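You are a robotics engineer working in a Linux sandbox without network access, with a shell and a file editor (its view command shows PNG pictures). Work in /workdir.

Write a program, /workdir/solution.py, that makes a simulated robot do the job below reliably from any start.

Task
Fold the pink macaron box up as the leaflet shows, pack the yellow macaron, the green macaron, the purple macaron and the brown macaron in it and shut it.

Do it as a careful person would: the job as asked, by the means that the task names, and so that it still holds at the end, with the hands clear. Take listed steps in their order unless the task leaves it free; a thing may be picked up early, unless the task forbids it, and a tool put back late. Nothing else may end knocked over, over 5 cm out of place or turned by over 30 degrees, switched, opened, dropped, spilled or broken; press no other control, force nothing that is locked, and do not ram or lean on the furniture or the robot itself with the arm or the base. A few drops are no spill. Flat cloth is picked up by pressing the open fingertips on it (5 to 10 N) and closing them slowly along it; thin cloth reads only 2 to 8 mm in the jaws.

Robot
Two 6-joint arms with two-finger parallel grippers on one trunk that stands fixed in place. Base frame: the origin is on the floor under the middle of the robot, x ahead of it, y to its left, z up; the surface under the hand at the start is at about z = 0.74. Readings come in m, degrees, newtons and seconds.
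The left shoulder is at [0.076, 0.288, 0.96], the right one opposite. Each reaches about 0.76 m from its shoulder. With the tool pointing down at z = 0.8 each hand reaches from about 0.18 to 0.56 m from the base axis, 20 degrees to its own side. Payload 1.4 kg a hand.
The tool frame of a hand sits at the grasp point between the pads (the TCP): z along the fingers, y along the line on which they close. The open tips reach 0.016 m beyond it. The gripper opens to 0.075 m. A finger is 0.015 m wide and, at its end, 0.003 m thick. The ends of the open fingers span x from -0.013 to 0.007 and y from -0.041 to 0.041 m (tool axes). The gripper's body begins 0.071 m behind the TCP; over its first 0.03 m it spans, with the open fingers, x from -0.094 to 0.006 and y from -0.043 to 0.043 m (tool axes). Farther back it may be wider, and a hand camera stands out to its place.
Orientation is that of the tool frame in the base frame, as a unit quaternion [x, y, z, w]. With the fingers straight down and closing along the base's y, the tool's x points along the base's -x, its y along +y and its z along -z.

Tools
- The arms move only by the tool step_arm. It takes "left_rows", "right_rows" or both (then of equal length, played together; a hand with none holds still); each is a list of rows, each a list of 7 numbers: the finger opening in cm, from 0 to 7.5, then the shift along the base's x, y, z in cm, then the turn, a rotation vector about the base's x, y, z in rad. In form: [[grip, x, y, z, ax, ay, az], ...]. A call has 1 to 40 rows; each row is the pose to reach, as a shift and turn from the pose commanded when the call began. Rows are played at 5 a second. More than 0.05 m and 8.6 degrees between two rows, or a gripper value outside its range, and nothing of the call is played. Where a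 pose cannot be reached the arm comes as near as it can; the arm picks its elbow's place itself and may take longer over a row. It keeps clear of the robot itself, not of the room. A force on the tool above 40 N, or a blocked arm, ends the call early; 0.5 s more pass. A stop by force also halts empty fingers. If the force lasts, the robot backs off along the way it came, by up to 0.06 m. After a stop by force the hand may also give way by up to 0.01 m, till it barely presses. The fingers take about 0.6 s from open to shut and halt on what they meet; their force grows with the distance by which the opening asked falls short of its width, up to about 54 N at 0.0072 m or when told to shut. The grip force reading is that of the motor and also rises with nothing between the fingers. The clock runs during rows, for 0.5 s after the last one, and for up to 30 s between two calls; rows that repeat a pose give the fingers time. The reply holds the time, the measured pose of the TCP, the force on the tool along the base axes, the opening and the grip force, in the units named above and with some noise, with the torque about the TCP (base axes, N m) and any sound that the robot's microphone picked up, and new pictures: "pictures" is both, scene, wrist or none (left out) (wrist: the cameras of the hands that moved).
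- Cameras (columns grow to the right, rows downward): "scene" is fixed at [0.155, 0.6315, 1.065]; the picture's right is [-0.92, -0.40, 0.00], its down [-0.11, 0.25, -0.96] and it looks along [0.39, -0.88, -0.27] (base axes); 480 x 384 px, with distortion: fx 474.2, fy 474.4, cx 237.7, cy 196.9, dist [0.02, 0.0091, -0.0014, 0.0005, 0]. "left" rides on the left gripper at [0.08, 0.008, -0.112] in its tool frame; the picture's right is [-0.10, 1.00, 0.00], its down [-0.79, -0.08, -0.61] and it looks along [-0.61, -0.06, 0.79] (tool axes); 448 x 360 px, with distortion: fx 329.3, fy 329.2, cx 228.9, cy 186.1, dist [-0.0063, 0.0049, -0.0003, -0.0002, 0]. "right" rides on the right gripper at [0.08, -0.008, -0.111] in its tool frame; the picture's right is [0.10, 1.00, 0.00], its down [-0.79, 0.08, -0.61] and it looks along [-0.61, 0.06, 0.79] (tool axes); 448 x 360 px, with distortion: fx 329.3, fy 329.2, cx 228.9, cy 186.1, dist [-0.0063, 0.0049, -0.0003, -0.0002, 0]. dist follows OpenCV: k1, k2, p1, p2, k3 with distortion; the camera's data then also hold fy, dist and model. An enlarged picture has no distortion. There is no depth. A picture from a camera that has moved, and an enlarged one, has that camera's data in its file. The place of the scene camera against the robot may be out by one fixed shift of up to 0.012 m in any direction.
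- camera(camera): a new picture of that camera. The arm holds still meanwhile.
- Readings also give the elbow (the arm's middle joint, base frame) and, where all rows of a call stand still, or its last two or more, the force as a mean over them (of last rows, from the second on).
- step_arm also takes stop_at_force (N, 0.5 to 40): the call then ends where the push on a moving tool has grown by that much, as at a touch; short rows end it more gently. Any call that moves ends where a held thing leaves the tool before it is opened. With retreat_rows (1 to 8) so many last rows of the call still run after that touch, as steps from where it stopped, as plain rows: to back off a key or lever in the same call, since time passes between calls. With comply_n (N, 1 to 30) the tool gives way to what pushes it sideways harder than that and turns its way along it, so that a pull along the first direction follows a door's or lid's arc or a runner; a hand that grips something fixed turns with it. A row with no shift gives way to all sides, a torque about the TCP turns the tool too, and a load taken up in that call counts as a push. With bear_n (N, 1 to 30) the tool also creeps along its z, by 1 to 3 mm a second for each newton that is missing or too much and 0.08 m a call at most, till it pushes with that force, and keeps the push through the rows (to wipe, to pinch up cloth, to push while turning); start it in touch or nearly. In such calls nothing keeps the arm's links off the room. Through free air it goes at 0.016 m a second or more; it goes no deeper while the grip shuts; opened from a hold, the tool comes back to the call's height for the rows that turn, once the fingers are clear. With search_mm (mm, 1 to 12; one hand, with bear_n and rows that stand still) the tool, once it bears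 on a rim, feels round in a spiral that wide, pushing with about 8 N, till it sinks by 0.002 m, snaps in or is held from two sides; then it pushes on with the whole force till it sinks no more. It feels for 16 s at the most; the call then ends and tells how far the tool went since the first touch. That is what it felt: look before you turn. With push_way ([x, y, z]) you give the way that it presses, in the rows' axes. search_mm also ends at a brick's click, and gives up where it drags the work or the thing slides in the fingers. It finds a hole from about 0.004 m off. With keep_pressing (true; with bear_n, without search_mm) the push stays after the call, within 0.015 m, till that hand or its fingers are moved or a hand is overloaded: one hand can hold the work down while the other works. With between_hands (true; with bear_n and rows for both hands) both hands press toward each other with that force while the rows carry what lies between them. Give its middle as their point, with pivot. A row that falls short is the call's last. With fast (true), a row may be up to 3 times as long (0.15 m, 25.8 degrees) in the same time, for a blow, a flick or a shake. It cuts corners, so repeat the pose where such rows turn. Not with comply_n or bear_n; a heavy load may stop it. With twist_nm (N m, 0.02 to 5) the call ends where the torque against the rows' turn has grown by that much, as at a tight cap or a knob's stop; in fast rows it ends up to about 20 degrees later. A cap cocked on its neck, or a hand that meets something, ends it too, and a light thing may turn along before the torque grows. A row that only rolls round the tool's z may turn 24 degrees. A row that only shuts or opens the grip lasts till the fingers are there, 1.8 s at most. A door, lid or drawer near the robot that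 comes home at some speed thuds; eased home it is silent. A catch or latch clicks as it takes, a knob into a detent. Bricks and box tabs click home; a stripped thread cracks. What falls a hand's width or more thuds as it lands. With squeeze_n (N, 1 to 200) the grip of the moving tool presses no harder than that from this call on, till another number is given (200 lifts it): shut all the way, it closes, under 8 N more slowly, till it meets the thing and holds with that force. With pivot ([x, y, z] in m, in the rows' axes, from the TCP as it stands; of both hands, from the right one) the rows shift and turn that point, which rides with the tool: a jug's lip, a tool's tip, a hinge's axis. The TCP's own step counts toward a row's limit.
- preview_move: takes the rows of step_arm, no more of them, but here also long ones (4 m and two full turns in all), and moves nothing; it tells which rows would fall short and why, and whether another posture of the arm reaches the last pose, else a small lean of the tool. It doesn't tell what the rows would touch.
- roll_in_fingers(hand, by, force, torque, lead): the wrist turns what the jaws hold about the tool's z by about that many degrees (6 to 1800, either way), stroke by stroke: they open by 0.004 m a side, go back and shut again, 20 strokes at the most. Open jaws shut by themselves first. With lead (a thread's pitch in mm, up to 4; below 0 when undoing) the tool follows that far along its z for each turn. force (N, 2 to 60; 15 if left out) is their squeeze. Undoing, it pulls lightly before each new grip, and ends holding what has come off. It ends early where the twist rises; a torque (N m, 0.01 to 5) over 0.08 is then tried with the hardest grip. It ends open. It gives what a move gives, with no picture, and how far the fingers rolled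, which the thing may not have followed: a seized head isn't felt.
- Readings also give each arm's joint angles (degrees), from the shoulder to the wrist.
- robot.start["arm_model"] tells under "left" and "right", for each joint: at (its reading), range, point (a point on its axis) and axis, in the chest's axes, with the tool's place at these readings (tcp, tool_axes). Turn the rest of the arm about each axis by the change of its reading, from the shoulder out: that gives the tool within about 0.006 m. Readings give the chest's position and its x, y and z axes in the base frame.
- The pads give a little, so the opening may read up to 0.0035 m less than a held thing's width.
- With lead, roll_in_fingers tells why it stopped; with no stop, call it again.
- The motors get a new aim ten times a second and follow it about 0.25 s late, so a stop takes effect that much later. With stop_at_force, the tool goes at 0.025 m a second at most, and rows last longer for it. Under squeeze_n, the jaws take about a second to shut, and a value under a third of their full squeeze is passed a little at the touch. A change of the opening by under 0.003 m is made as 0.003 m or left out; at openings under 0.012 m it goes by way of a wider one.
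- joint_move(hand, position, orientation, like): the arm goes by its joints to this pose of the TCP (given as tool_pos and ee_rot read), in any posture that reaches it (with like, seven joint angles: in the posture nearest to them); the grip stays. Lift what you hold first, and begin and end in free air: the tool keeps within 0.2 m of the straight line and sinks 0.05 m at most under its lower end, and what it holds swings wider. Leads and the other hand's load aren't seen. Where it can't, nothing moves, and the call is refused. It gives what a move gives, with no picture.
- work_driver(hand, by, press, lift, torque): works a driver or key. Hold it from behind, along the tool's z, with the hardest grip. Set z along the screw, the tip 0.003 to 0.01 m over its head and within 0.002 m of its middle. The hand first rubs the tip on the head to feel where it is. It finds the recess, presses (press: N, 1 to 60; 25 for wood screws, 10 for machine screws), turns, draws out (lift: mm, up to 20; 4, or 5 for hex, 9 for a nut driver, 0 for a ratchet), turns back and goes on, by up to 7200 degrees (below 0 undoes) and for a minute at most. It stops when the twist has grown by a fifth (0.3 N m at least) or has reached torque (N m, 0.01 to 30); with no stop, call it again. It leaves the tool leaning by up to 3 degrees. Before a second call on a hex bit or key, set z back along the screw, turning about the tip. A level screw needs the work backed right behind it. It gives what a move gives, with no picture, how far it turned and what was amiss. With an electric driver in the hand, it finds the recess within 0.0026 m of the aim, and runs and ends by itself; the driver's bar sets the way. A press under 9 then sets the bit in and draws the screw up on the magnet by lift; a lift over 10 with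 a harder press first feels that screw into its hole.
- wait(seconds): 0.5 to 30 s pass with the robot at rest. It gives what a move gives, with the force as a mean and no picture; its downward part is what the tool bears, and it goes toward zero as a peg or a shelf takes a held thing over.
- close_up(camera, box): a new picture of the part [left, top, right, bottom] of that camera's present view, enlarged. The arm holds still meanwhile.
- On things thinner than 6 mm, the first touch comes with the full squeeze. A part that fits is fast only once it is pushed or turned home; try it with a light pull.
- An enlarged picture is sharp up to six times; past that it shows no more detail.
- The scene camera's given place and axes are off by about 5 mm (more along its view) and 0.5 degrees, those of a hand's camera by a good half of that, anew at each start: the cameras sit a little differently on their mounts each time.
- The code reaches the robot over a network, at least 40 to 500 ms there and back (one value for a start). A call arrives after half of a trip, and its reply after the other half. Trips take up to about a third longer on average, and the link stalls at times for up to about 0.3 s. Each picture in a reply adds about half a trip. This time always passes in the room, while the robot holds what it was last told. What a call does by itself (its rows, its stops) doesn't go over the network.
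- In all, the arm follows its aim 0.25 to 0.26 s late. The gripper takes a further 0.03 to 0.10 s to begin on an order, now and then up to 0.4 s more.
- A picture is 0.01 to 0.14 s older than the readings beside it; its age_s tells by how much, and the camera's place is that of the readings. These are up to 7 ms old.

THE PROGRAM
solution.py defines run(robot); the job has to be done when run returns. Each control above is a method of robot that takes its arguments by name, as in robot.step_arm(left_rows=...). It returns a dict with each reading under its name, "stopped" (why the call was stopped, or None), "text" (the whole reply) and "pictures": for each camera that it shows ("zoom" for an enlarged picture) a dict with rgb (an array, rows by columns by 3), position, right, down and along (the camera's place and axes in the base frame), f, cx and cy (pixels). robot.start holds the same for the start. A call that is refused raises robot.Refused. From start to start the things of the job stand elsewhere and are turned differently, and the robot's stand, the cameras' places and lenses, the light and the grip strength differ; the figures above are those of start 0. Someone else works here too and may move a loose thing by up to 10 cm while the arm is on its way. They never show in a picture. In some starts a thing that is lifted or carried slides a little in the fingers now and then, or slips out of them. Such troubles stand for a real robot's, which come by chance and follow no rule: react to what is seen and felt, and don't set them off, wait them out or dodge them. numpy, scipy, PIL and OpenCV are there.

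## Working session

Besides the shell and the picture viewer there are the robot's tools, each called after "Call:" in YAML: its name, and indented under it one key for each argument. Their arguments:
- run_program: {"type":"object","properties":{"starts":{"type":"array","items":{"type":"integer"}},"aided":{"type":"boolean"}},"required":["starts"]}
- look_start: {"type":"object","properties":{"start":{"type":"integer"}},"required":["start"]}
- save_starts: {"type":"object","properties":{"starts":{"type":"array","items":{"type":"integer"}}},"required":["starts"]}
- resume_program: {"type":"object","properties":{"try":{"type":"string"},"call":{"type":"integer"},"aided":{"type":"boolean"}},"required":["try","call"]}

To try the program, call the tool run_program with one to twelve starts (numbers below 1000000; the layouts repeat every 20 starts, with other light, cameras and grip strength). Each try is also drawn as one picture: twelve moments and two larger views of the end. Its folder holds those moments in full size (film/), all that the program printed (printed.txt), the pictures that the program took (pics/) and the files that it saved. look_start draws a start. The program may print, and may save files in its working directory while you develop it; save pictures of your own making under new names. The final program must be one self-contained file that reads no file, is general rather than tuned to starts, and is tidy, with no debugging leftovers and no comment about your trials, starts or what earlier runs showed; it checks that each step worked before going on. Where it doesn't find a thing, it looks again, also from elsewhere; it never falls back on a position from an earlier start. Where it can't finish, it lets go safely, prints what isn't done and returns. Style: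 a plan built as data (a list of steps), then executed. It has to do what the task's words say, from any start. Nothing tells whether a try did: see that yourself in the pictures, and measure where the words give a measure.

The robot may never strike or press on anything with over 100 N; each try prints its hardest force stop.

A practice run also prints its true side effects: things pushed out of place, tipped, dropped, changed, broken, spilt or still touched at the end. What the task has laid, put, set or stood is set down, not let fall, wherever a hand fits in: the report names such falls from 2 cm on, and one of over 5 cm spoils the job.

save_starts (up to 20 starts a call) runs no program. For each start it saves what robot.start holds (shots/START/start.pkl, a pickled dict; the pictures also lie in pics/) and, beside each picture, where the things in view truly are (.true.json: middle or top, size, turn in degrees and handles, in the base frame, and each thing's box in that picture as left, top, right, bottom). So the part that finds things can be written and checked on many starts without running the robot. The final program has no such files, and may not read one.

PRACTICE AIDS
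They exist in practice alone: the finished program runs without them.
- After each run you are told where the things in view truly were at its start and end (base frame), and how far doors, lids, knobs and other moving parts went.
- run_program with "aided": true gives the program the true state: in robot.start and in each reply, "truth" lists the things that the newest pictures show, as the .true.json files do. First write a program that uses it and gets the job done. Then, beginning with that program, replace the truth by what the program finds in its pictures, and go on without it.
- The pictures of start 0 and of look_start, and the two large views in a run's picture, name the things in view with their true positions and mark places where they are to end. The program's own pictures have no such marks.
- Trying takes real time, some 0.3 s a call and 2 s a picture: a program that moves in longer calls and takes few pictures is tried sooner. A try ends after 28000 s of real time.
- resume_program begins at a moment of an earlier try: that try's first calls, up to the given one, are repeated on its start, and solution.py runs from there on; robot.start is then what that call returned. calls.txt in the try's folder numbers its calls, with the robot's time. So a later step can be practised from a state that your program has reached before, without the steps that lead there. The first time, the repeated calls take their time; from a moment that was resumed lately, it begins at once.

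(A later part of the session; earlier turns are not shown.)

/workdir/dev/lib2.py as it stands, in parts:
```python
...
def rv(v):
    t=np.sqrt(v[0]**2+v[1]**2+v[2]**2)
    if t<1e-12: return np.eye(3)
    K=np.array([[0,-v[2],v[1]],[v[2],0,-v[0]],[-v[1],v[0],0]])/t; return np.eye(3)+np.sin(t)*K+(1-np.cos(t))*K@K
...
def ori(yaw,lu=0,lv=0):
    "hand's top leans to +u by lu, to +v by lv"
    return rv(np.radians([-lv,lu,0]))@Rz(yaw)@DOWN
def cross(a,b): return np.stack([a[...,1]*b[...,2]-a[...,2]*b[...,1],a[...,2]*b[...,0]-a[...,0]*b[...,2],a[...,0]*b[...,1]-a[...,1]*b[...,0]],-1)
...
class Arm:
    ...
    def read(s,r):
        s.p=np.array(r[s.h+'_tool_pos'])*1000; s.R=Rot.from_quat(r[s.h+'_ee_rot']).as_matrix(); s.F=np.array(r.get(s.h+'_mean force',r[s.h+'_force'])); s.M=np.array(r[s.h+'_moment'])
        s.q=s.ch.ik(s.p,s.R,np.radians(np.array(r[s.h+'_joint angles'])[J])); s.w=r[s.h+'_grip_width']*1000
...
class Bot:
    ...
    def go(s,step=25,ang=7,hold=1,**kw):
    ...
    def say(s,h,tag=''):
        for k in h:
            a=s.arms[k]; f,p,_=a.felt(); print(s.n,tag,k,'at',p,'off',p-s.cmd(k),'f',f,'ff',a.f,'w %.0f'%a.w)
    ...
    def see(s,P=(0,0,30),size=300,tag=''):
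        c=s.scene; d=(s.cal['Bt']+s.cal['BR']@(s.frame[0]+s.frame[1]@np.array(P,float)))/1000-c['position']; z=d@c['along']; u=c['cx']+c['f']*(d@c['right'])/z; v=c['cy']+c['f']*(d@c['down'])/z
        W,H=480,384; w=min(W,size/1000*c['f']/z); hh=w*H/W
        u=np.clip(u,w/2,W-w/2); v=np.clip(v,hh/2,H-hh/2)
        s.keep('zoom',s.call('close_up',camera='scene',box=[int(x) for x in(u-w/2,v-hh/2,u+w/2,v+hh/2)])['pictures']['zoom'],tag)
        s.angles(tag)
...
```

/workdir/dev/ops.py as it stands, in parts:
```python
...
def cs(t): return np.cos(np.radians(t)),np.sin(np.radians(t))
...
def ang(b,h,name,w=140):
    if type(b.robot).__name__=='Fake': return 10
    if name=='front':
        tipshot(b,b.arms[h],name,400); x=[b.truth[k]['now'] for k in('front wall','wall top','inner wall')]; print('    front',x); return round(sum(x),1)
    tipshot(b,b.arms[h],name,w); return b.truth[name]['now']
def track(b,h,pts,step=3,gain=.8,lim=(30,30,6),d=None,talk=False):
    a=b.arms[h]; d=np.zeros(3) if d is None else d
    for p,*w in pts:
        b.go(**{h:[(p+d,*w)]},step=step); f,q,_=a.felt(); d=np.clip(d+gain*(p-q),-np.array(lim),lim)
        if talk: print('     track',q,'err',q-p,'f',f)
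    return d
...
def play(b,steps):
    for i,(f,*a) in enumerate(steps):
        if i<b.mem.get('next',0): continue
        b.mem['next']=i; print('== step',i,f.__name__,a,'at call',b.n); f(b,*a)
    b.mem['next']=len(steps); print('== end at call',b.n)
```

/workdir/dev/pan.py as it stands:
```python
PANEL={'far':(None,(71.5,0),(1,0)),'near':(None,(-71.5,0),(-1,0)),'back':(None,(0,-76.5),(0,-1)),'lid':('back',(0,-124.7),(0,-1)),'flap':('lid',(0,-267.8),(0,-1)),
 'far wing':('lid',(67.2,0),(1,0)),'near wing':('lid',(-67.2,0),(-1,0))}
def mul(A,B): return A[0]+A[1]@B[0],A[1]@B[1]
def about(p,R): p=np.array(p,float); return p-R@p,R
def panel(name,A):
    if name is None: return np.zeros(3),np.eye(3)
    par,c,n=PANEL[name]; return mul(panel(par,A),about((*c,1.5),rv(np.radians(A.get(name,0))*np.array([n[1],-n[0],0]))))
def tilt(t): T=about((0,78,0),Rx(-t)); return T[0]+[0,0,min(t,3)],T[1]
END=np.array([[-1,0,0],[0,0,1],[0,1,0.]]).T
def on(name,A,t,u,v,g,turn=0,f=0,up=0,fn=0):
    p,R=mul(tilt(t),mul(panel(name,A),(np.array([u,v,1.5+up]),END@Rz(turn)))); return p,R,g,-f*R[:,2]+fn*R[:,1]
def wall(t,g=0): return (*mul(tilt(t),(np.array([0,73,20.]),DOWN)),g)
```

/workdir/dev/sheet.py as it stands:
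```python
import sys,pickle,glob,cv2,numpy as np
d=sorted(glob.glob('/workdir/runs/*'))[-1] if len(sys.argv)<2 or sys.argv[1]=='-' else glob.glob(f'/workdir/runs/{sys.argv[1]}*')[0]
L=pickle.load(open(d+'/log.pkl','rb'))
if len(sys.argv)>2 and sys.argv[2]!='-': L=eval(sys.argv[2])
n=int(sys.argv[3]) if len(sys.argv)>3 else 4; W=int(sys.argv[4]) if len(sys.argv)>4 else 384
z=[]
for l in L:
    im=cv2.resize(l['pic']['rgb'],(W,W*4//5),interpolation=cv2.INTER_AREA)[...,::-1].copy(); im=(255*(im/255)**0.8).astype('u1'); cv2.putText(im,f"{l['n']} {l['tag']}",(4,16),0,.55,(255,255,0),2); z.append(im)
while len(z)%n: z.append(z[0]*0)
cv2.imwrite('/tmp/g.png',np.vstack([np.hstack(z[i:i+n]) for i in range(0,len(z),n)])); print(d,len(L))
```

Call:
resume_program:
  try: "044_start2"
  call: 270
  aided: true

```text
start 2: the program ran to its end; ended at 512 s after 22 calls; force stops 0; side effects: mac box front is still touched; mac box inner is still touched; picture: runs/045_start2/film.png
truly, at the start (base frame, m): pink macaron box middle [0.332, -0.008, 0.741], turned -173.0 degrees; macaron middle [0.535, 0.101, 0.757], turned 91.0 degrees; pink macaron box inside top [0.332, -0.009, 0.743], turned -173.0 degrees; macaron middle [0.537, 0.021, 0.757], turned 131.0 degrees; macaron middle [0.538, -0.059, 0.757], turned 171.0 degrees; macaron middle [0.54, -0.139, 0.757], turned -149.0 degrees; pink macaron box back wall middle [0.343, -0.108, 0.741], turned to -0.0 degrees (shut 90.0, open 0.0); pink macaron box right back ear middle [0.249, -0.118, 0.741], turned to 0.0 degrees (shut 90.0, open 0.0); pink macaron box lid middle [0.355, -0.203, 0.741], turned to 0.0 degrees (shut 90.0, open 0.0); pink macaron box right lid wing middle [0.27, -0.216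, 0.741], turned to 0.0 degrees (shut 90.0, open 0.0); pink macaron box right side middle [0.237, -0.019, 0.741], turned to -0.0 degrees (shut 90.0, open 0.0); pink macaron box left back ear middle [0.438, -0.096, 0.741], turned to 0.0 degrees (shut 90.0, open 0.0); pink macaron box left lid wing middle [0.44, -0.196, 0.741], turned to 0.0 degrees (shut 90.0, open 0.0); pink macaron box right front ear middle [0.225, 0.083, 0.741], turned to -0.0 degrees (shut 90.0, open 0.0); pink macaron box left side middle [0.427, 0.003, 0.741], turned to -0.0 degrees (shut 90.0, open 0.0); pink macaron box front wall middle [0.32, 0.092, 0.741], turned to -0.0 degrees (shut 90.0, open 0.0)
truly, at the end (base frame, m): pink macaron box middle [0.342, 0.06, 0.741], turned 180.0 degrees; macaron middle [0.535, 0.101, 0.757], turned 91.0 degrees; pink macaron box inside top [0.342, 0.059, 0.743], turned 180.0 degrees; macaron middle [0.537, 0.021, 0.757], turned 131.0 degrees; macaron middle [0.538, -0.059, 0.757], turned 171.0 degrees; macaron middle [0.54, -0.139, 0.757], turned -149.0 degrees; pink macaron box inner wall middle [0.342, 0.131, 0.767], turned to 105.2 degrees (shut 90.0, open 0.0); pink macaron box front wall middle [0.342, 0.137, 0.766], turned to 90.0 degrees (shut 90.0, open 0.0); pink macaron box wall top middle [0.342, 0.134, 0.79], turned to 75.1 degrees (shut 90.0, open 0.0); pink macaron box lid flap middle [0.341, -0.209, 0.788], turned to 67.4 degrees (shut 90.0, open 0.0); pink macaron box right side middle [0.27, 0.061, 0.766], turned to 88.6 degrees (shut 90.0, open 0.0); pink macaron box left side middle [0.414, 0.06, 0.766], turned to 88.6 degrees (shut 90.0, open 0.0); pink macaron box lid middle [0.341, -0.135, 0.756], turned to 7.6 degrees (shut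 90.0, open 0.0); pink macaron box right lid wing middle [0.267, -0.134, 0.773], turned to 67.4 degrees (shut 90.0, open 0.0); pink macaron box left lid wing middle [0.415, -0.135, 0.773], turned to 66.4 degrees (shut 90.0, open 0.0); pink macaron box right back ear middle [0.296, -0.017, 0.766], turned to 79.9 degrees (shut 90.0, open 0.0)
truly, parts that move: pink macaron box back wall turns from 90 (shut) to 0 (open) degrees: -0 at the start, -1.2 to -0 on the way, -1.2 at the end; pink macaron box right back ear turns from 90 (shut) to 0 (open) degrees: 0 at the start, 0 to 83.1 on the way, 79.9 at the end; pink macaron box lid turns from 90 (shut) to 0 (open) degrees: 0 at the start, -1.3 to 35.2 on the way, 7.6 at the end; pink macaron box right lid wing turns from 90 (shut) to 0 (open) degrees: 0 at the start, 0 to 128.4 on the way, 67.4 at the end; pink macaron box right side turns from 90 (shut) to 0 (open) degrees: -0 at the start, -0 to 88.8 on the way, 88.6 at the end; pink macaron box left back ear turns from 90 (shut) to 0 (open) degrees: 0 at the start, 0 to 82.8 on the way, 82.7 at the end; pink macaron box left lid wing turns from 90 (shut) to 0 (open) degrees: 0 at the start, -0.5 to 123.8 on the way, 66.4 at the end; pink macaron box right front ear turns from 90 (shut) to 0 (open) degrees: -0 at the start, -0 to 90 on the way, 89.6 at the end
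== step 0 near [] at call 270
   276  box 2 7 -0.1 tilt 11 bw~31 rbe=83 l=14 rlw=45 rs=89 lbe~83 llw~66 rfe=90 ls=89 fw=90 lfe~90 wt=75 iw=105 lf=-1
276  R at [ -79.1 -156.5  166.4] off [ 1.3 -0.  -0. ] f [-2.1 -2.1  0.4] ff [0. 0. 0.] w 2
   278  box 3 7 0.2 tilt 11 bw~31 rbe=83 l=15 rlw=64 rs=89 lbe~83 llw~66 rfe=90 ls=89 fw=90 lfe~90 wt=75 iw=105 lf=-1
278  L at [-1.4 81.3 22.4] off [-1.4  4.  -1.2] f [-0.5 -1.1 -0.7] ff [0. 0. 0.] w 8
278  R at [ -74.6 -155.1  167.2] off [ 0.5 -1.7 -1.4] f [ 2.3  3.4 -1.1] ff [0. 0. 0.] w 2
   280  box 1 7 -0.6 tilt 11 bw~31 rbe~83 l=15 rlw=128 rs=89 lbe~83 llw=66 rfe=90 ls=89 fw=90 lfe~90 wt=75 iw=105 lf=-4
280  L at [-3.8 81.  22.9] off [-3.8  3.7 -0.7] f [ 2.3 -0.8  1.4] ff [0. 0. 0.] w 8
280  R at [ -53.5 -156.2  167. ] off [ 1.6 -0.6 -0. ] f [ 1.   1.7 -2.2] ff [0. 0. 0.] w 2
   282  box 1 6 -0.5 tilt 11 bw~31 rbe=83 l~15 rlw=67 rs=89 lbe=83 llw~66 rfe=90 ls=89 fw=90 lfe~90 wt=75 iw=105 lf=-1
== step 1 flap [] at call 283
   285  box 3 3 -0.6 tilt 0 bw~31 rbe=83 l=13 rlw~67 rs=89 lbe=83 llw~66 rfe=90 ls=89 fw=90 lfe~90 wt=75 iw=105 lf=-1
state 32.5 13.2
   288  box 3 3 -0.4 tilt 0 bw~31 rbe~83 l=6 rlw=67 rs=89 lbe~83 llw=66 rfe=90 ls=89 fw=90 lfe~90 wt=75 iw=105 lf=68
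288  L at [-3.  75.6 22.5] off [-3.   2.6  2.5] f [ 1.8 -1.9 -6.3] ff [0. 0. 0.] w 8
288  R at [ -20.5 -269.2   25.3] off [-0.5  0.9  0.7] f [-0.1  0.5 -1.2] ff [0. 0. 0.] w 2
   290  box 2 3 -0.4 tilt 0 bw~31 rbe~83 l=5 rlw=67 rs=89 lbe~83 llw=66 rfe=90 ls=89 fw=90 lfe~90 wt=75 iw=105 lf=128
290  L at [-3.8 76.2 22.6] off [-3.8  3.2  2.6] f [ 2.6 -1.9 -6.2] ff [0. 0. 0.] w 8
290  R at [ -20.6 -259.7   22.7] off [-0.6  0.5  0.6] f [ 2.3  2.7 -2.7] ff [0. 0. 0.] w 2
   292  box 2 0 -0.4 tilt 0 bw~31 rbe~83 l=8 rlw=67 rs=89 lbe~83 llw=66 rfe=90 ls=89 fw=90 lfe~90 wt=75 iw=105 lf=67
state 2.5 7.6
== end at call 292
```

```bash
cd /workdir/dev; python3 sheet.py - - 4 384
```

```text
/workdir/runs/045_start2 9
```

View /tmp/g.png

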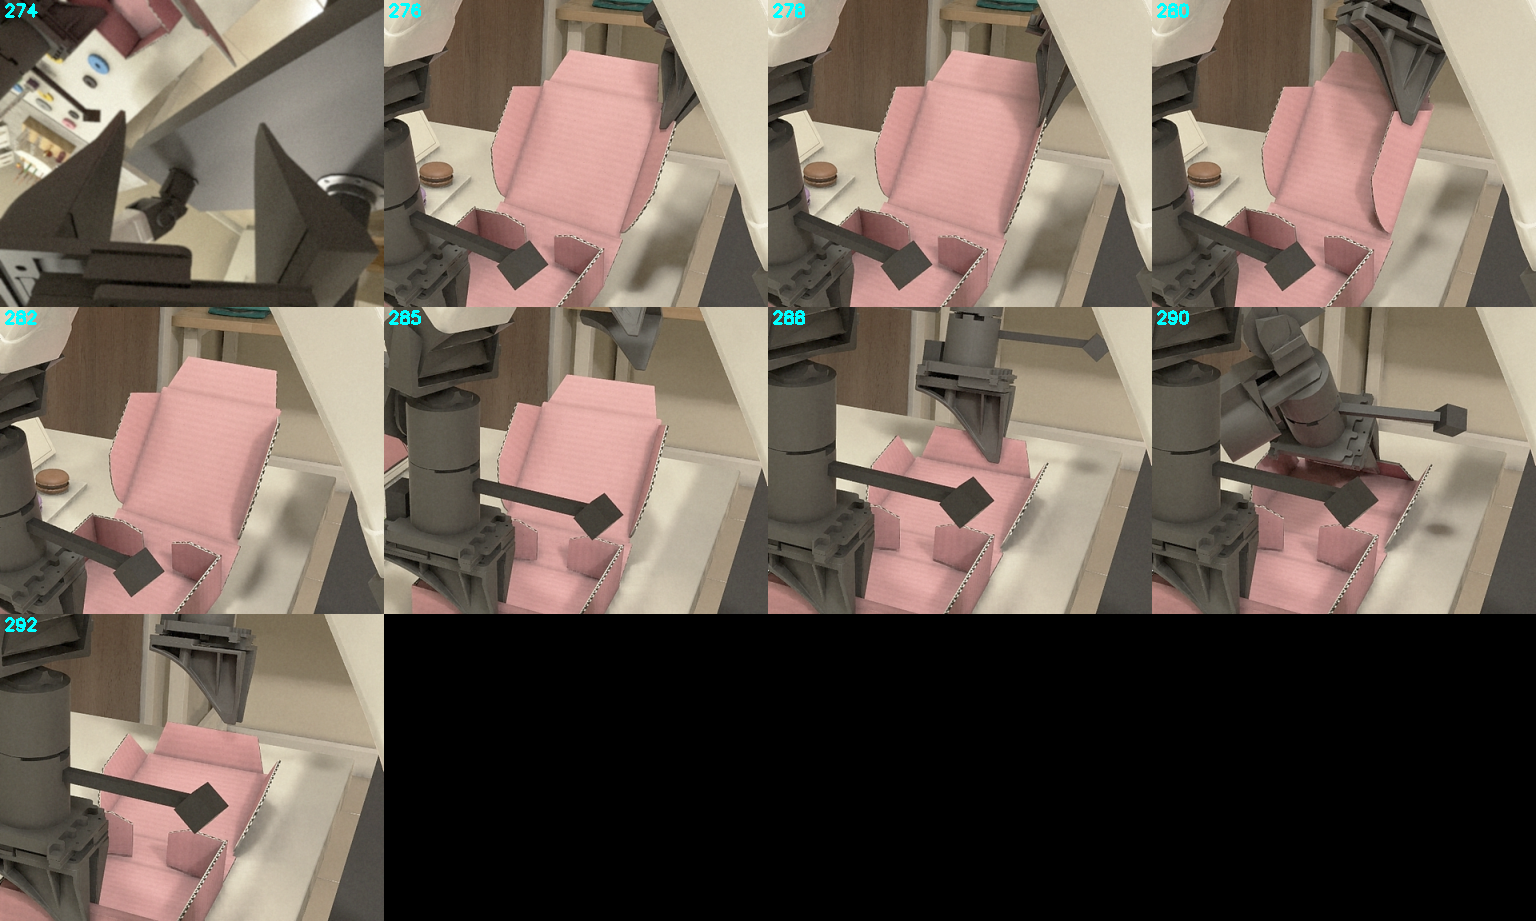

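```bash
cd /workdir/dev
cat > e17.py <<'E'
def crease(b,name,c,n,O,zh,r=29):
    c=np.array([*c,0.]); n=np.array([*n,0.]); b.R.tip=np.array([0,0,16.])
    def p(t,f,r=r): C,S=cs(t); return (c+(r*C+4*S)*n+(np.interp(t,[80,130],[zh,1.5])+r*S-1.5*C)*Z,O,0,f*(-S*n+C*Z))
    b.go(R=[(c+35*n+90*Z,O,0),(c+35*n+(zh+22)*Z,)])
    b.go(R=[p(t,f) for t,f in((70,0),(85,2),(100,3),(115,4),(130,5))],step=5); b.say('R',ang(b,'R',name,300))
    track(b,'R',[p(t,f) for t,f in((145,6),(158,8),(170,10),(175,14))],talk=True); b.say('R',ang(b,'R',name,300)); b.see((0,-200,50),400)
    b.go(R=[p(t,0,r+3) for t in(160,140,120,100)]+[(c+8*n+90*Z,)],step=8); b.see((0,-200,50),400)
def shut(b):
    A=dict(back=3,lid=6); T=14; b.R.tip=np.array([0,0,16.])
    def P(bw,l,t,H,s=125,gap=0,f=0):
        p,R=mul(tilt(t),mul(panel('lid',dict(back=bw,lid=l)),(np.array([0,-124.7-s,-3.-gap]),np.eye(3)))); return p,ori(0,0,H-90),0,f*R[:,2]
    b.go(R=[((0,-330,90),ori(0,0,-55),0)],L=[wall(3),wall(T)]); b.go(R=[P(3,6,T,35,170,25),P(3,6,T,35,125,25)])
    b.go(R=[P(bw,6,t,35,f=1) for bw,t in((5,T),(15,8),(25,2),(35,0))],L=[wall(t) for t in(T,8,2,0)],step=50); b.see((0,-100,80),500)
    b.go(R=[P(bw,l,0,H,s,f=1.5) for bw,l,H,s in((50,8,35,120),(70,10,38,115),(88,12,45,110),(92,20,50,105))]); b.see((0,-100,80),500); b.say('LR')
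    O=ori(0,0,45)
    b.go(L=[((0,73,21),None,25),((0,80,62),),((0,95,70),O,0),((0,72,60),)]); b.go(L=[((0,72,53),None,None,(0,-1,-8))],step=2); b.see((0,0,80),400); b.say('LR')
    for part in (((35,60),(50,70),(60,75)),((66,80),(72,85)),((76,90),(80,90))):
        b.go(R=[P(90,l,0,H,100,f=2) for l,H in part],step=8); b.see((0,0,60),300); b.say('LR')
    b.go(L=[((0,72,55),),((0,100,70),)],step=8)
    for l,f in((86,4),(90,8),(90,16)):
        b.go(R=[P(90,l,0,90,100,f=f)],step=4,hold=3); b.see((0,0,60),300); b.say('R')
    b.go(R=[P(90,90,0,90,100,gap=4),P(90,90,0,90,100,gap=110)],step=8,hold=10); b.see((0,0,60),300)
def main(b):
    b.mem['next']=0; play(b,[(crease,'lid flap',(0,-266),(0,-1),ori(0),22),(crease,'left lid wing',(67.2,-205),(1,0),ori(90,0,-10),10),(crease,'right lid wing',(-67.2,-205),(-1,0),ori(90,0,-10),10),(shut,)])
E
RES="045 292" ./mk ops.py pan.py e17.py
```

```text
calls 343
LIMIT right [48.6 71.5 26.6 88.4 90.9 43.7]
LIMIT right [48.5 62.  26.6 97.9 90.9 43.7]
Traceback (most recent call last):
  File "/workdir/dev/dry.py", line 55, in <module>
    st=[(int(l.split()[-1]),l[3:50]) for l in o.getvalue().split('\n') if l.startswith('==')]
         ~~~^^^^^^^^^^^^^^^
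ValueError: invalid literal for int() with base 10: '0.],'
```

```bash
cd /workdir/dev; sed -i "s/if l.startswith('==')\]/if re.match(r'==.* \\\\d+\$',l)]/" dry.py; sed -i "s/print('== step',i,f.__name__,a,'at call',b.n)/print('== step',i,f.__name__,a[:1],'at call',b.n)/" ops.py
sed -i 's/((35,60),(50,70),(60,75)),((66,80),(72,85)),((76,90),(80,90))/((35,55),(50,60),(60,65)),((66,65),(72,65)),((76,65),(80,65))/; s/P(90,l,0,90,100,f=f)/P(90,l,0,65,100,f=f)/; s/P(90,90,0,90,100/P(90,90,0,65,100/g' e17.py; RES="045 292" ./mk ops.py pan.py e17.py
```

```text
calls 343
```

Call:
resume_program:
  try: "045_start2"
  call: 292
  aided: true

```text
start 2: the program ran to its end; ended at 606 s after 57 calls; force stops 0; side effects: none; picture: runs/046_start2/film.png
truly, at the start (base frame, m): pink macaron box middle [0.332, -0.008, 0.741], turned -173.0 degrees; macaron middle [0.535, 0.101, 0.757], turned 91.0 degrees; pink macaron box inside top [0.332, -0.009, 0.743], turned -173.0 degrees; macaron middle [0.537, 0.021, 0.757], turned 131.0 degrees; macaron middle [0.538, -0.059, 0.757], turned 171.0 degrees; macaron middle [0.54, -0.139, 0.757], turned -149.0 degrees; pink macaron box back wall middle [0.343, -0.108, 0.741], turned to -0.0 degrees (shut 90.0, open 0.0); pink macaron box right back ear middle [0.249, -0.118, 0.741], turned to 0.0 degrees (shut 90.0, open 0.0); pink macaron box lid middle [0.355, -0.203, 0.741], turned to 0.0 degrees (shut 90.0, open 0.0); pink macaron box right lid wing middle [0.27, -0.216, 0.741], turned to 0.0 degrees (shut 90.0, open 0.0); pink macaron box right side middle [0.237, -0.019, 0.741], turned to -0.0 degrees (shut 90.0, open 0.0); pink macaron box left back ear middle [0.438, -0.096, 0.741], turned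 to 0.0 degrees (shut 90.0, open 0.0); pink macaron box left lid wing middle [0.44, -0.196, 0.741], turned to 0.0 degrees (shut 90.0, open 0.0); pink macaron box right front ear middle [0.225, 0.083, 0.741], turned to -0.0 degrees (shut 90.0, open 0.0); pink macaron box left side middle [0.427, 0.003, 0.741], turned to -0.0 degrees (shut 90.0, open 0.0); pink macaron box front wall middle [0.32, 0.092, 0.741], turned to -0.0 degrees (shut 90.0, open 0.0)
truly, at the end (base frame, m): pink macaron box middle [0.345, 0.058, 0.741], turned -180.0 degrees; macaron middle [0.535, 0.101, 0.757], turned 91.0 degrees; pink macaron box inside top [0.345, 0.057, 0.743], turned -180.0 degrees; macaron middle [0.537, 0.021, 0.757], turned 131.0 degrees; macaron middle [0.538, -0.059, 0.757], turned 171.0 degrees; macaron middle [0.54, -0.139, 0.757], turned -149.0 degrees; pink macaron box wall top middle [0.345, 0.132, 0.791], turned to 72.8 degrees (shut 90.0, open 0.0); pink macaron box front wall middle [0.345, 0.135, 0.766], turned to 89.7 degrees (shut 90.0, open 0.0); pink macaron box inner wall middle [0.345, 0.128, 0.768], turned to 106.0 degrees (shut 90.0, open 0.0); pink macaron box right front ear middle [0.302, 0.131, 0.766], turned to 89.6 degrees (shut 90.0, open 0.0); pink macaron box right side middle [0.273, 0.058, 0.766], turned to 88.5 degrees (shut 90.0, open 0.0); pink macaron box left side middle [0.418, 0.059, 0.766], turned to 88.5 degrees (shut 90.0, open 0.0); pink macaron box right back ear middle [0.3, -0.02, 0.766], turned to 79.9 degrees (shut 90.0, open 0.0); pink macaron box left back ear middle [0.392, -0.02, 0.766], turned to 78.6 degrees (shut 90.0, open 0.0); beaded ring middle [0.33, 0.345, 0.745], turned -90.0 degrees; ribbed ring middle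 [0.425, 0.345, 0.747], turned -90.0 degrees
truly, parts that move: pink macaron box back wall turns from 90 (shut) to 0 (open) degrees: -0 at the start, -0 to 6.3 on the way, 6.3 at the end; pink macaron box right back ear turns from 90 (shut) to 0 (open) degrees: 0 at the start, 0 to 82.8 on the way, 79.9 at the end; pink macaron box lid turns from 90 (shut) to 0 (open) degrees: 0 at the start, 0 to 20.8 on the way, 20.7 at the end; pink macaron box right lid wing turns from 90 (shut) to 0 (open) degrees: 0 at the start, 0 to 128.4 on the way, 62.8 at the end; pink macaron box right side turns from 90 (shut) to 0 (open) degrees: -0 at the start, -0 to 88.6 on the way, 88.5 at the end; pink macaron box left back ear turns from 90 (shut) to 0 (open) degrees: 0 at the start, 0 to 82.8 on the way, 78.6 at the end; pink macaron box left lid wing turns from 90 (shut) to 0 (open) degrees: 0 at the start, 0 to 109 on the way, 66.2 at the end; pink macaron box right front ear turns from 90 (shut) to 0 (open) degrees: -0 at the start, -0 to 90.1 on the way, 89.6 at the end
 lf=98
   325  box 6 3 2.4 tilt 0 rbe=80 l=5 rlw=67 rs=89 lbe~78 llw~66 rfe=90 ls=89 fw=90 lfe=90 wt=75 iw=106 lf=98
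== step 3 shut [] at call 325
   329  box 6 -2 -0.1 tilt 2 rbe~80 l=21 rlw=63 rs=89 lbe~78 llw=66 rfe=90 ls=88 fw=90 lfe=90 wt=74 iw=106 lf=79
   331  box 5 -1 0.4 tilt 1 bw=6 rbe=80 l~21 rlw=63 rs=88 lbe=79 llw~66 rfe=90 ls=88 fw=90 lfe=90 wt=74 iw=106 lf~79
331  L at [-2.5 71.9 22.5] off [-2.5 -1.1  2.5] f [ 2.4 -1.7 -7. ] ff [0. 0. 0.] w 8
331  R at [ -4.2 -37.6 149.4] off [-4.2  2.1  0.7] f [ 5.8  1.7 -0.4] ff [ 0.   1.4 -0.6] w 0
   334  box 5 -1 0.4 tilt 0 bw=6 rbe=80 l~21 rlw~63 rs=88 lbe=79 llw~66 rfe=90 ls=88 fw=90 lfe=90 wt=73 iw=106 lf~79
334  L at [-3.2 73.1 52.1] off [-3.1  1.1 -0.9] f [-0.1 -1.  -8. ] ff [ 0. -1. -8.] w 0
334  R at [ -3.4 -37.6 148.5] off [-3.4  2.1 -0.2] f [4.1 1.  0.5] ff [ 0.   1.4 -0.6] w 0
   336  box 5 -1 0.4 tilt 0 bw=6 rbe=80 l~21 rlw~63 rs=88 lbe=79 llw~66 rfe=90 ls=88 fw=90 lfe=90 wt=73 iw=106 lf~79
336  L at [-3.4 73.  52.1] off [-3.3  1.  -0.9] f [ 0.3 -1.3 -8.2] ff [ 0. -1. -8.] w 0
336  R at [ -3.1   7.2 101.5] off [-3.1 -0.6 -2.1] f [ 5.5  3.7 -0.3] ff [ 0.   1.  -1.7] w 0
   338  box 5 -1 0.4 tilt 0 bw=6 rbe=80 l~21 rlw~63 rs=88 lbe=79 llw~66 rfe=90 ls=88 fw=90 lfe=90 wt=73 iw=106 lf~79
338  L at [-3.2 74.1 51. ] off [-3.2  2.  -2. ] f [ 0.5 -2.1 -6.6] ff [ 0. -1. -8.] w 0
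338  R at [ 1.  18.2 84.3] off [ 1.   1.  -0.6] f [-0.  -0.7 -2.1] ff [ 0.   0.6 -1.9] w 0
   340  box 5 -1 0.4 tilt 0 bw=6 rbe=80 l~21 rlw~63 rs=88 lbe=79 llw~66 rfe=90 ls=88 fw=90 lfe=90 wt=73 iw=106 lf~79
340  L at [-3.3 73.3 51.7] off [-3.3  1.2 -1.3] f [ 0.4 -1.4 -7.5] ff [ 0. -1. -8.] w 0
340  R at [-4.3 18.  66.8] off [-4.3 -3.2 -4.7] f [4.3 1.7 0.5] ff [ 0.   0.3 -2. ] w 0
   343  box 5 -2 0.4 tilt 0 bw=6 rbe=80 l~21 rlw~63 rs=88 lbe=79 llw~66 rfe=90 ls=88 fw=90 lfe=90 wt=73 iw=106 lf~79
343  R at [ 0.3 19.  55.4] off [ 0.3 -3.9 -5.8] f [-0.1 -0.5 -0.2] ff [ 0.   0.3 -4. ] w 0
   345  box 5 -2 0.4 tilt 0 bw=6 rbe=80 l~21 rlw~63 rs=88 lbe=79 llw~66 rfe=90 ls=88 fw=90 lfe=90 wt=73 iw=106 lf~79
345  R at [-0.5 14.3 40.9] off [ -0.5  -9.2 -13.3] f [ 0.  -0.4 -0.1] ff [ 0.  0. -8.] w 0
   347  box 5 -2 0.4 tilt 0 bw=6 rbe=80 l~21 rlw~63 rs=88 lbe=79 llw~66 rfe=90 ls=88 fw=90 lfe=90 wt=73 iw=106 lf~79
347  R at [-3.   4.3 27.3] off [ -3.  -19.2 -26.9] f [2.9 1.5 0. ] ff [  0.   0. -16.] w 0
   349  box 5 -2 0.4 tilt 0 bw~6 rbe=80 l~21 rlw~63 rs=88 lbe=79 llw~66 rfe=90 ls=88 fw=90 lfe=90 wt=73 iw=106 lf~79
== end at call 349
```

```bash
cd /workdir/dev; ./pr 42 | cut -c1-150; python3 sheet.py - 'L[:16]' 4 384
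```

```text
== step 0 crease ['lid flap'] at call 292
295 134.1 R at [  -1.9 -247.5   25.3] off [-1.9  2.9  0.6] f [ 1.5  2.9 -3.8] ff [ 0.   3.8 -3.2] w 0
     track [  -2.9 -241.1   18.8] err [-2.9  3.4 -0.6] f [ 3.4  2.7 -3. ]
     track [  -2.7 -237.7   11.7] err [-2.7  2.9 -2. ] f [ 3.7  2.1 -3.3]
     track [  -1.2 -237.7    7.9] err [-1.2  0.5 -0.1] f [ 3.9  0.3 -8.6]
     track [   3.7 -235.8    9.5] err [3.7 1.7 4. ] f [ -4.4  -1.8 -18.7]
300 172.0 R at [   3.7 -235.8    9.5] off [-1.7  7.1  1.8] f [ -4.4  -1.8 -18.7] ff [  0.    1.2 -13.9] w 0
   301  box 2 4 -0.4 tilt 0 bw~31 rbe~83 rlw=67 rs=89 lbe~83 llw=66 rfe=90 ls=89 fw=90 lfe=90 wt=75 iw=105 lf=172
   303  box 2 4 -0.4 tilt 0 bw~31 rbe~83 l=4 rlw=67 rs=89 lbe~83 llw=66 rfe=90 ls=89 fw=90 lfe=90 wt=75 iw=105 lf=99
== step 1 crease ['left lid wing'] at call 303
306 102.6 R at [  54.1 -207.5   23.3] off [ 2.5 -2.5 -1.3] f [-6.3 -0.2  1.6] ff [-3.8  0.  -3.2] w 0
     track [  54.4 -205.1   17.8] err [ 8.7 -0.1 -1.5] f [-5.7 -0.8 -1.2]
     track [  51.2 -206.    14.3] err [ 9.4 -1.   0.6] f [-8.6  0.5 -1.8]
     track [  44.5 -203.6    7.7] err [ 5.2  1.4 -0.3] f [-7.8 -0.  -0.5]
     track [  44.4 -203.9    5.4] err [ 5.7  1.1 -0.2] f [-7.4  1.5 -3. ]
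311 109.0 R at [  44.4 -203.9    5.4] off [24.4  1.4 -1.2] f [-7.4  1.5 -3. ] ff [ -1.2   0.  -13.9] w 0
   312  box -7 8 -5.6 tilt 0 rbe~83 rlw~67 rs=89 lbe~79 llw=109 rfe=90 ls=89 fw=90 lfe=90 wt=75 iw=105 lf=99
   314  box -2 3 -1.9 tilt 0 rbe~83 l=6 rlw~67 rs=89 lbe=78 llw=66 rfe=90 ls=89 fw=90 lfe=90 wt=75 iw=105 lf=98
== step 2 crease ['right lid wing'] at call 314
317 104.8 R at [ -54.3 -208.4   24.3] off [-2.7 -3.4 -0.4] f [ 4.1  2.1 -0.9] ff [ 3.8  0.  -3.2] w 0
     track [ -52.9 -209.7   16.5] err [-7.2 -4.7 -2.9] f [ 5.8  2.5 -2.4]
     track [ -50.  -210.    12.9] err [-8.2 -5.  -0.8] f [ 7.   3.  -3.3]
     track [ -49.3 -207.6    6.8] err [-10.   -2.6  -1.2] f [ 7.1  2.9 -5.5]
     track [ -48.7 -205.4    4.1] err [-10.   -0.4  -1.5] f [ 7.8  2.  -7.3]
322 110.3 R at [ -48.7 -205.4    4.1] off [-30.3 -10.2  -5.4] f [ 7.8  2.  -7.3] ff [  1.2   0.  -13.9] w 0
   323  box 8 4 4.2 tilt 0 rbe~80 rlw=110 rs=89 lbe~78 llw~66 rfe=90 ls=89 fw=90 lfe=90 wt=75 iw=105 lf=98
   325  box 6 3 2.4 tilt 0 rbe=80 l=5 rlw=67 rs=89 lbe~78 llw~66 rfe=90 ls=89 fw=90 lfe=90 wt=75 iw=106 lf=98
== step 3 shut [] at call 325
   329  box 6 -2 -0.1 tilt 2 rbe~80 l=21 rlw=63 rs=89 lbe~78 llw=66 rfe=90 ls=88 fw=90 lfe=90 wt=74 iw=106 lf=79
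   331  box 5 -1 0.4 tilt 1 bw=6 rbe=80 l~21 rlw=63 rs=88 lbe=79 llw~66 rfe=90 ls=88 fw=90 lfe=90 wt=74 iw=106 lf~79
331  L at [-2.5 71.9 22.5] off [-2.5 -1.1  2.5] f [ 2.4 -1.7 -7. ] ff [0. 0. 0.] w 8
331  R at [ -4.2 -37.6 149.4] off [-4.2  2.1  0.7] f [ 5.8  1.7 -0.4] ff [ 0.   1.4 -0.6] w 0
   334  box 5 -1 0.4 tilt 0 bw=6 rbe=80 l~21 rlw~63 rs=88 lbe=79 llw~66 rfe=90 ls=88 fw=90 lfe=90 wt=73 iw=106 lf~79
334  L at [-3.2 73.1 52.1] off [-3.1  1.1 -0.9] f [-0.1 -1.  -8. ] ff [ 0. -1. -8.] w 0
334  R at [ -3.4 -37.6 148.5] off [-3.4  2.1 -0.2] f [4.1 1.  0.5] ff [ 0.   1.4 -0.6] w 0
   336  box 5 -1 0.4 tilt 0 bw=6 rbe=80 l~21 rlw~63 rs=88 lbe=79 llw~66 rfe=90 ls=88 fw=90 lfe=90 wt=73 iw=106 lf~79
336  L at [-3.4 73.  52.1] off [-3.3  1.  -0.9] f [ 0.3 -1.3 -8.2] ff [ 0. -1. -8.] w 0
336  R at [ -3.1   7.2 101.5] off [-3.1 -0.6 -2.1] f [ 5.5  3.7 -0.3] ff [ 0.   1.  -1.7] w 0
   338  box 5 -1 0.4 tilt 0 bw=6 rbe=80 l~21 rlw~63 rs=88 lbe=79 llw~66 rfe=90 ls=88 fw=90 lfe=90 wt=73 iw=106 lf~79
338  L at [-3.2 74.1 51. ] off [-3.2  2.  -2. ] f [ 0.5 -2.1 -6.6] ff [ 0. -1. -8.] w 0
338  R at [ 1.  18.2 84.3] off [ 1.   1.  -0.6] f [-0.  -0.7 -2.1] ff [ 0.   0.6 -1.9] w 0
   340  box 5 -1 0.4 tilt 0 bw=6 rbe=80 l~21 rlw~63 rs=88 lbe=79 llw~66 rfe=90 ls=88 fw=90 lfe=90 wt=73 iw=106 lf~79
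/workdir/runs/046_start2 16
```

View /tmp/g.png

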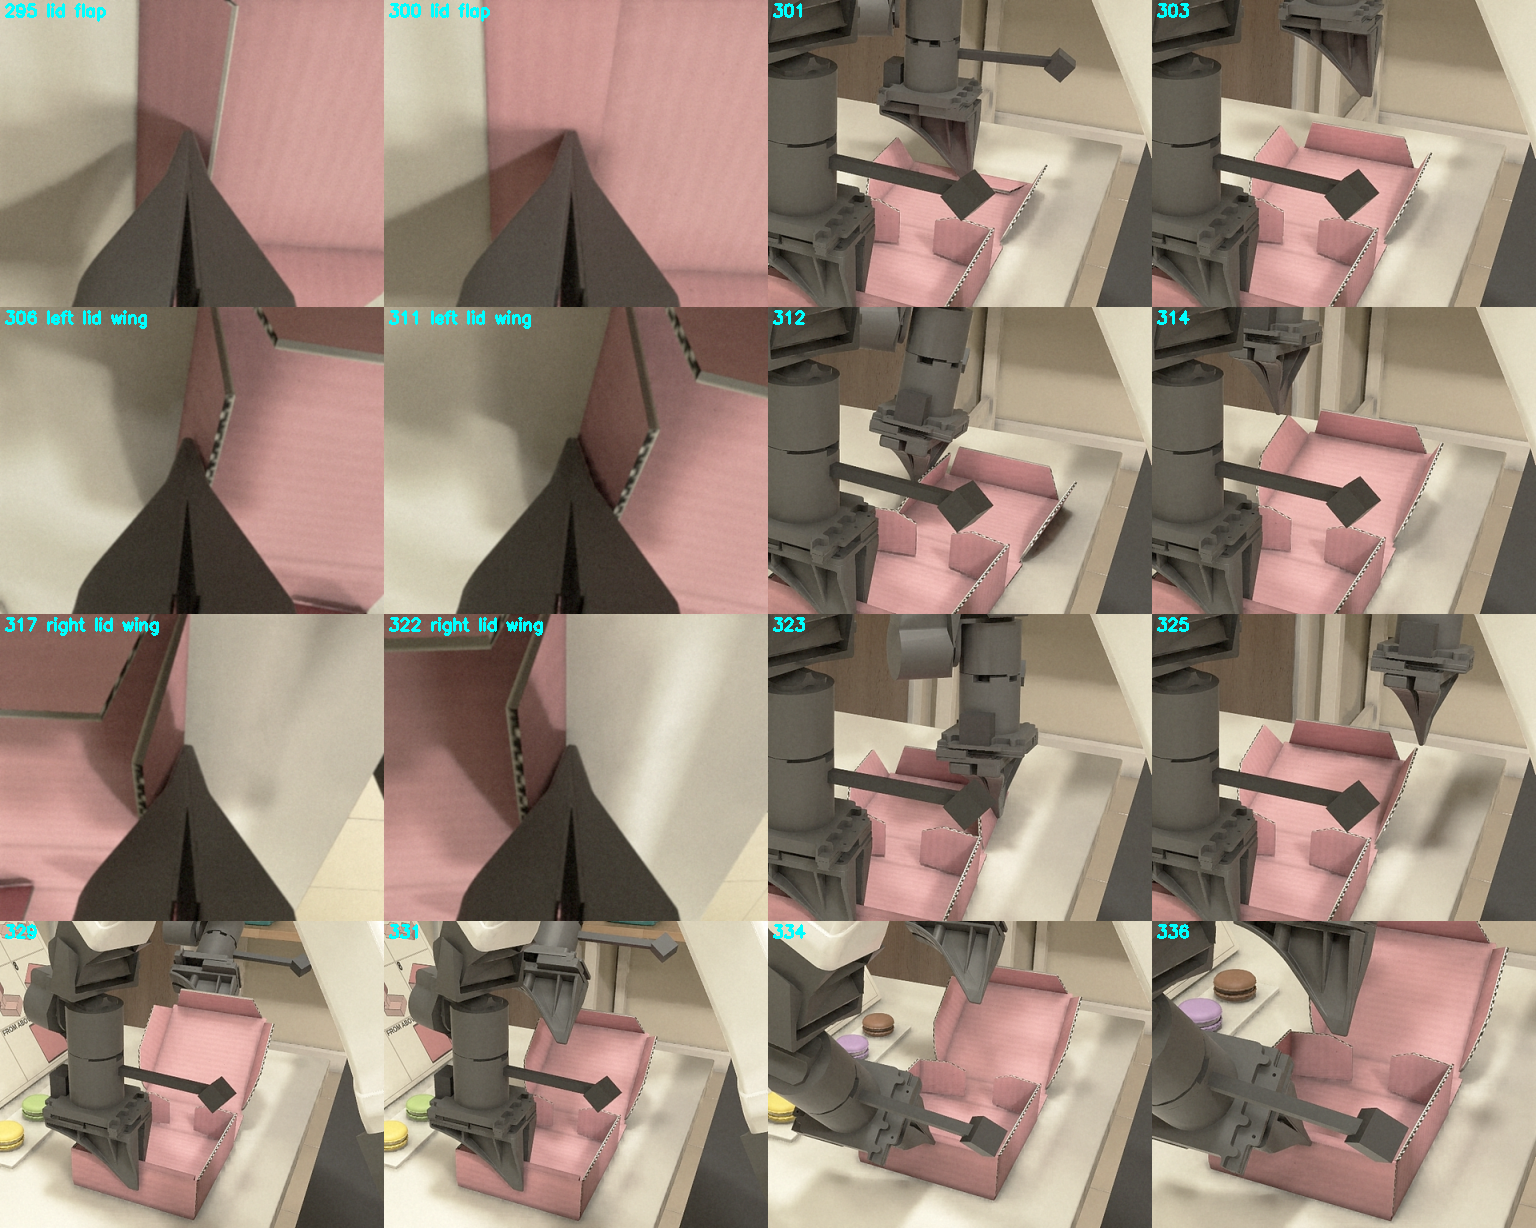

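```bash
cd /workdir/dev
python3 - <<'E'
s=open('e17.py').read()
i=s.index('def shut'); j=s.index('def main')
new='''def crease(b,name,c,n,yaw,lv,r=29,D=54):
    c=np.array([*c,0.]); n=np.array([*n,0.]); b.R.tip=np.array([0,0,16.]); ax=cross(n,Z)
    def two(I,Q,f=0):
        I=np.array(I,float); Q=np.array(Q,float); d=Q-I; m=(I+Q)/2
        return (c+m[0]*n+m[1]*Z,rv(ax*np.arctan2(d[1],d[0]))@ori(yaw,0,lv),np.linalg.norm(d),-f*Z)
    def p(t,f): C,S=cs(t); return two((-D,3),(r*C+1.5*S,1.5+r*S-1.5*C),f)
    b.go(R=[two((-38,80),(32,100)),two((-38,12),(32,32)),two((-D,8),(15,30)),p(66,8)],step=12); b.say('R',ang(b,'R',name,400))
    for part in(((85,8),(100,9),(115,10),(130,12)),((145,14),(158,16),(170,18))):
        b.go(R=[p(t,f) for t,f in part],step=3,ang=3,hold=2); b.say('R',ang(b,'R',name,400)); b.see((0,-200,50),400)
    b.go(R=[p(175,24)],ang=3,hold=2); b.say('R',ang(b,'R',name,400))
    b.go(R=[p(170,0),p(140,0),p(110,0),two((-D,8),(10,35)),two((-D,70),(10,90))],step=8); b.see((0,-200,50),400)
'''
sh=s[i:j].replace("b.go(R=[((0,-330,90),ori(0,0,-55),0)],L=[wall(3),wall(T)]); b.go(R=[P(3,6,T,35,170,25),P(3,6,T,35,125,25)])","b.go(R=[((0,-300,100),ori(0,0,-20),0),((0,-325,50),ori(0,0,-55))]); b.go(L=[wall(3),wall(T)]); b.go(R=[P(3,6,T,35,170,25),P(3,6,T,35,130,25)]); b.see((0,-150,80),500)")
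open('e17.py','w').write(new+sh+'''def main(b):
    b.mem['next']=0; play(b,[(crease,'left lid wing',(67.2,-205),(1,0),90,-10),(crease,'right lid wing',(-67.2,-205),(-1,0),90,-10),(shut,)])
''')
E
RES="046 303" ./mk ops.py pan.py e17.py
```

```text
calls 345
```

Call:
resume_program:
  try: "046_start2"
  call: 303
  aided: true

```text
start 2: the program ran to its end; ended at 609 s after 50 calls; force stops 0; side effects: none; picture: runs/047_start2/film.png
truly, at the start (base frame, m): pink macaron box middle [0.332, -0.008, 0.741], turned -173.0 degrees; macaron middle [0.535, 0.101, 0.757], turned 91.0 degrees; pink macaron box inside top [0.332, -0.009, 0.743], turned -173.0 degrees; macaron middle [0.537, 0.021, 0.757], turned 131.0 degrees; macaron middle [0.538, -0.059, 0.757], turned 171.0 degrees; macaron middle [0.54, -0.139, 0.757], turned -149.0 degrees; pink macaron box back wall middle [0.343, -0.108, 0.741], turned to -0.0 degrees (shut 90.0, open 0.0); pink macaron box right back ear middle [0.249, -0.118, 0.741], turned to 0.0 degrees (shut 90.0, open 0.0); pink macaron box lid middle [0.355, -0.203, 0.741], turned to 0.0 degrees (shut 90.0, open 0.0); pink macaron box right lid wing middle [0.27, -0.216, 0.741], turned to 0.0 degrees (shut 90.0, open 0.0); pink macaron box right side middle [0.237, -0.019, 0.741], turned to -0.0 degrees (shut 90.0, open 0.0); pink macaron box left back ear middle [0.438, -0.096, 0.741], turned to 0.0 degrees (shut 90.0, open 0.0); pink macaron box left lid wing middle [0.44, -0.196, 0.741], turned to 0.0 degrees (shut 90.0, open 0.0); pink macaron box right front ear middle [0.225, 0.083, 0.741], turned to -0.0 degrees (shut 90.0, open 0.0); pink macaron box left side middle [0.427, 0.003, 0.741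], turned to -0.0 degrees (shut 90.0, open 0.0); pink macaron box front wall middle [0.32, 0.092, 0.741], turned to -0.0 degrees (shut 90.0, open 0.0)
truly, at the end (base frame, m): pink macaron box middle [0.345, 0.061, 0.741], turned -180.0 degrees; macaron middle [0.535, 0.101, 0.757], turned 91.0 degrees; pink macaron box inside top [0.345, 0.059, 0.743], turned -180.0 degrees; macaron middle [0.537, 0.021, 0.757], turned 131.0 degrees; macaron middle [0.538, -0.059, 0.757], turned 171.0 degrees; macaron middle [0.54, -0.139, 0.757], turned -149.0 degrees; pink macaron box wall top middle [0.345, 0.134, 0.791], turned to 72.7 degrees (shut 90.0, open 0.0); pink macaron box front wall middle [0.345, 0.138, 0.766], turned to 89.7 degrees (shut 90.0, open 0.0); pink macaron box inner wall middle [0.345, 0.131, 0.768], turned to 106.1 degrees (shut 90.0, open 0.0); pink macaron box right front ear middle [0.302, 0.134, 0.766], turned to 89.6 degrees (shut 90.0, open 0.0); pink macaron box right side middle [0.273, 0.061, 0.766], turned to 88.5 degrees (shut 90.0, open 0.0); pink macaron box left side middle [0.417, 0.061, 0.766], turned to 88.5 degrees (shut 90.0, open 0.0); pink macaron box right back ear middle [0.3, -0.017, 0.766], turned to 79.8 degrees (shut 90.0, open 0.0); pink macaron box left back ear middle [0.391, -0.018, 0.766], turned to 78.5 degrees (shut 90.0, open 0.0); beaded ring middle [0.33, 0.345, 0.745], turned -90.0 degrees; ribbed ring middle [0.425, 0.345, 0.747], turned -90.0 degrees
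truly, parts that move: pink macaron box back wall turns from 90 (shut) to 0 (open) degrees: -0 at the start, -0 to 10.6 on the way, 10.6 at the end; pink macaron box right back ear turns from 90 (shut) to 0 (open) degrees: 0 at the start, 0 to 79.9 on the way, 79.8 at the end; pink macaron box lid turns from 90 (shut) to 0 (open) degrees: 0 at the start, 0 to 30.8 on the way, 30.8 at the end; pink macaron box right lid wing turns from 90 (shut) to 0 (open) degrees: 0 at the start, 0 to 159.1 on the way, 88 at the end; pink macaron box right side turns from 90 (shut) to 0 (open) degrees: -0 at the start, -0 to 88.6 on the way, 88.5 at the end; pink macaron box left back ear turns from 90 (shut) to 0 (open) degrees: 0 at the start, 0 to 78.7 on the way, 78.5 at the end; pink macaron box left lid wing turns from 90 (shut) to 0 (open) degrees: 0 at the start, 0 to 167.3 on the way, 93.4 at the end; pink macaron box right front ear turns from 90 (shut) to 0 (open) degrees: -0 at the start, -0 to 90.3 on the way, 89.6 at the end
at call 327
   331  box 3 7 -0.4 tilt 13 bw~31 rbe~80 l=4 rlw=88 rs=89 lbe~78 llw=93 rfe=90 ls=89 fw=90 lfe~90 wt=74 iw=106 lf=98
   333  box 5 -1 -0.4 tilt 1 bw~31 rbe~80 l=21 rlw=88 rs=89 lbe~78 llw=93 rfe=90 ls=88 fw=90 lfe~90 wt=74 iw=106 lf=98
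   335  box 5 -0 -0.2 tilt 1 bw=10 rbe=80 l~21 rlw=88 rs=88 lbe=79 llw~93 rfe=90 ls=88 fw=90 lfe~90 wt=74 iw=106 lf~98
335  L at [-2.  72.6 22.5] off [-2.  -0.4  2.5] f [ 2.1 -2.1 -7.3] ff [0. 0. 0.] w 8
335  R at [ -3.  -38.9 149.7] off [-3.   0.8  1. ] f [4.8 2.4 1.3] ff [ 0.   1.4 -0.6] w 0
   338  box 5 2 0.2 tilt 0 bw=11 rbe=80 l~21 rlw=88 rs=88 lbe=79 llw~93 rfe=90 ls=88 fw=91 lfe~90 wt=73 iw=106 lf~98
338  L at [-1.3 69.5 56.8] off [-1.3 -2.6  3.8] f [ -2.1  -2.5 -11.4] ff [ 0. -1. -8.] w 0
338  R at [ -1.9 -38.6 150.2] off [-1.8  1.1  1.5] f [3.4 1.6 0.1] ff [ 0.   1.4 -0.6] w 0
   340  box 5 1 0.2 tilt 0 bw=11 rbe=80 l~21 rlw=88 rs=88 lbe=79 llw~93 rfe=90 ls=88 fw=91 lfe~90 wt=73 iw=106 lf~98
340  L at [-2.  69.5 56.7] off [-2.  -2.5  3.7] f [ -0.3  -2.  -10.4] ff [ 0. -1. -8.] w 0
340  R at [ -3.3   6.7 102.4] off [-3.3 -1.1 -1.2] f [ 5.4  4.2 -0.5] ff [ 0.   1.  -1.7] w 0
   342  box 5 1 0.2 tilt 0 bw=11 rbe=80 l~21 rlw=88 rs=88 lbe=79 llw~93 rfe=90 ls=88 fw=91 lfe~90 wt=73 iw=106 lf~98
342  L at [-1.5 69.9 56.1] off [-1.5 -2.2  3.1] f [-1.1 -2.3 -9.6] ff [ 0. -1. -8.] w 0
342  R at [-2.6 15.  82.2] off [-2.6 -2.2 -2.7] f [ 4.2  3.4 -0.1] ff [ 0.   0.6 -1.9] w 0
   344  box 5 1 0.2 tilt 0 bw=11 rbe=80 l~21 rlw=88 rs=88 lbe=79 llw~93 rfe=90 ls=88 fw=91 lfe~90 wt=73 iw=106 lf~98
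344  L at [-2.1 69.5 56.6] off [-2.1 -2.6  3.6] f [ 0.  -1.5 -9.7] ff [ 0. -1. -8.] w 0
344  R at [-0.9 20.6 69.1] off [-0.8 -0.6 -2.4] f [-0.1  0.3 -0.5] ff [ 0.   0.3 -2. ] w 0
   347  box 5 1 0.0 tilt 0 bw=11 rbe=80 l=31 rlw~88 rs=88 lbe=78 llw~93 rfe=90 ls=88 fw=90 lfe~90 wt=73 iw=106 lf~98
347  R at [-0.  19.6 55.2] off [-0.  -3.3 -5.9] f [ 0.3 -0.3 -0.2] ff [ 0.   0.3 -4. ] w 0
   349  box 5 1 0.0 tilt 0 bw=11 rbe=80 l=31 rlw~88 rs=88 lbe=78 llw~93 rfe=90 ls=88 fw=90 lfe~90 wt=73 iw=106 lf~98
349  R at [-0.8 14.2 41.1] off [ -0.8  -9.3 -13.1] f [-0.2 -0.4  0. ] ff [ 0.  0. -8.] w 0
   351  box 5 1 0.0 tilt 0 bw=11 rbe=80 l=31 rlw~88 rs=88 lbe=78 llw~93 rfe=90 ls=88 fw=90 lfe~90 wt=73 iw=106 lf~98
351  R at [ 1.9  7.3 30.2] off [  1.9 -16.2 -24. ] f [ 0.1 -0.5 -0.3] ff [  0.   0. -16.] w 0
   353  box 5 1 0.0 tilt 0 bw=11 rbe=80 l~31 rlw~88 rs=88 lbe=78 llw~93 rfe=90 ls=88 fw=90 lfe~90 wt=73 iw=106 lf~98
== end at call 353
```

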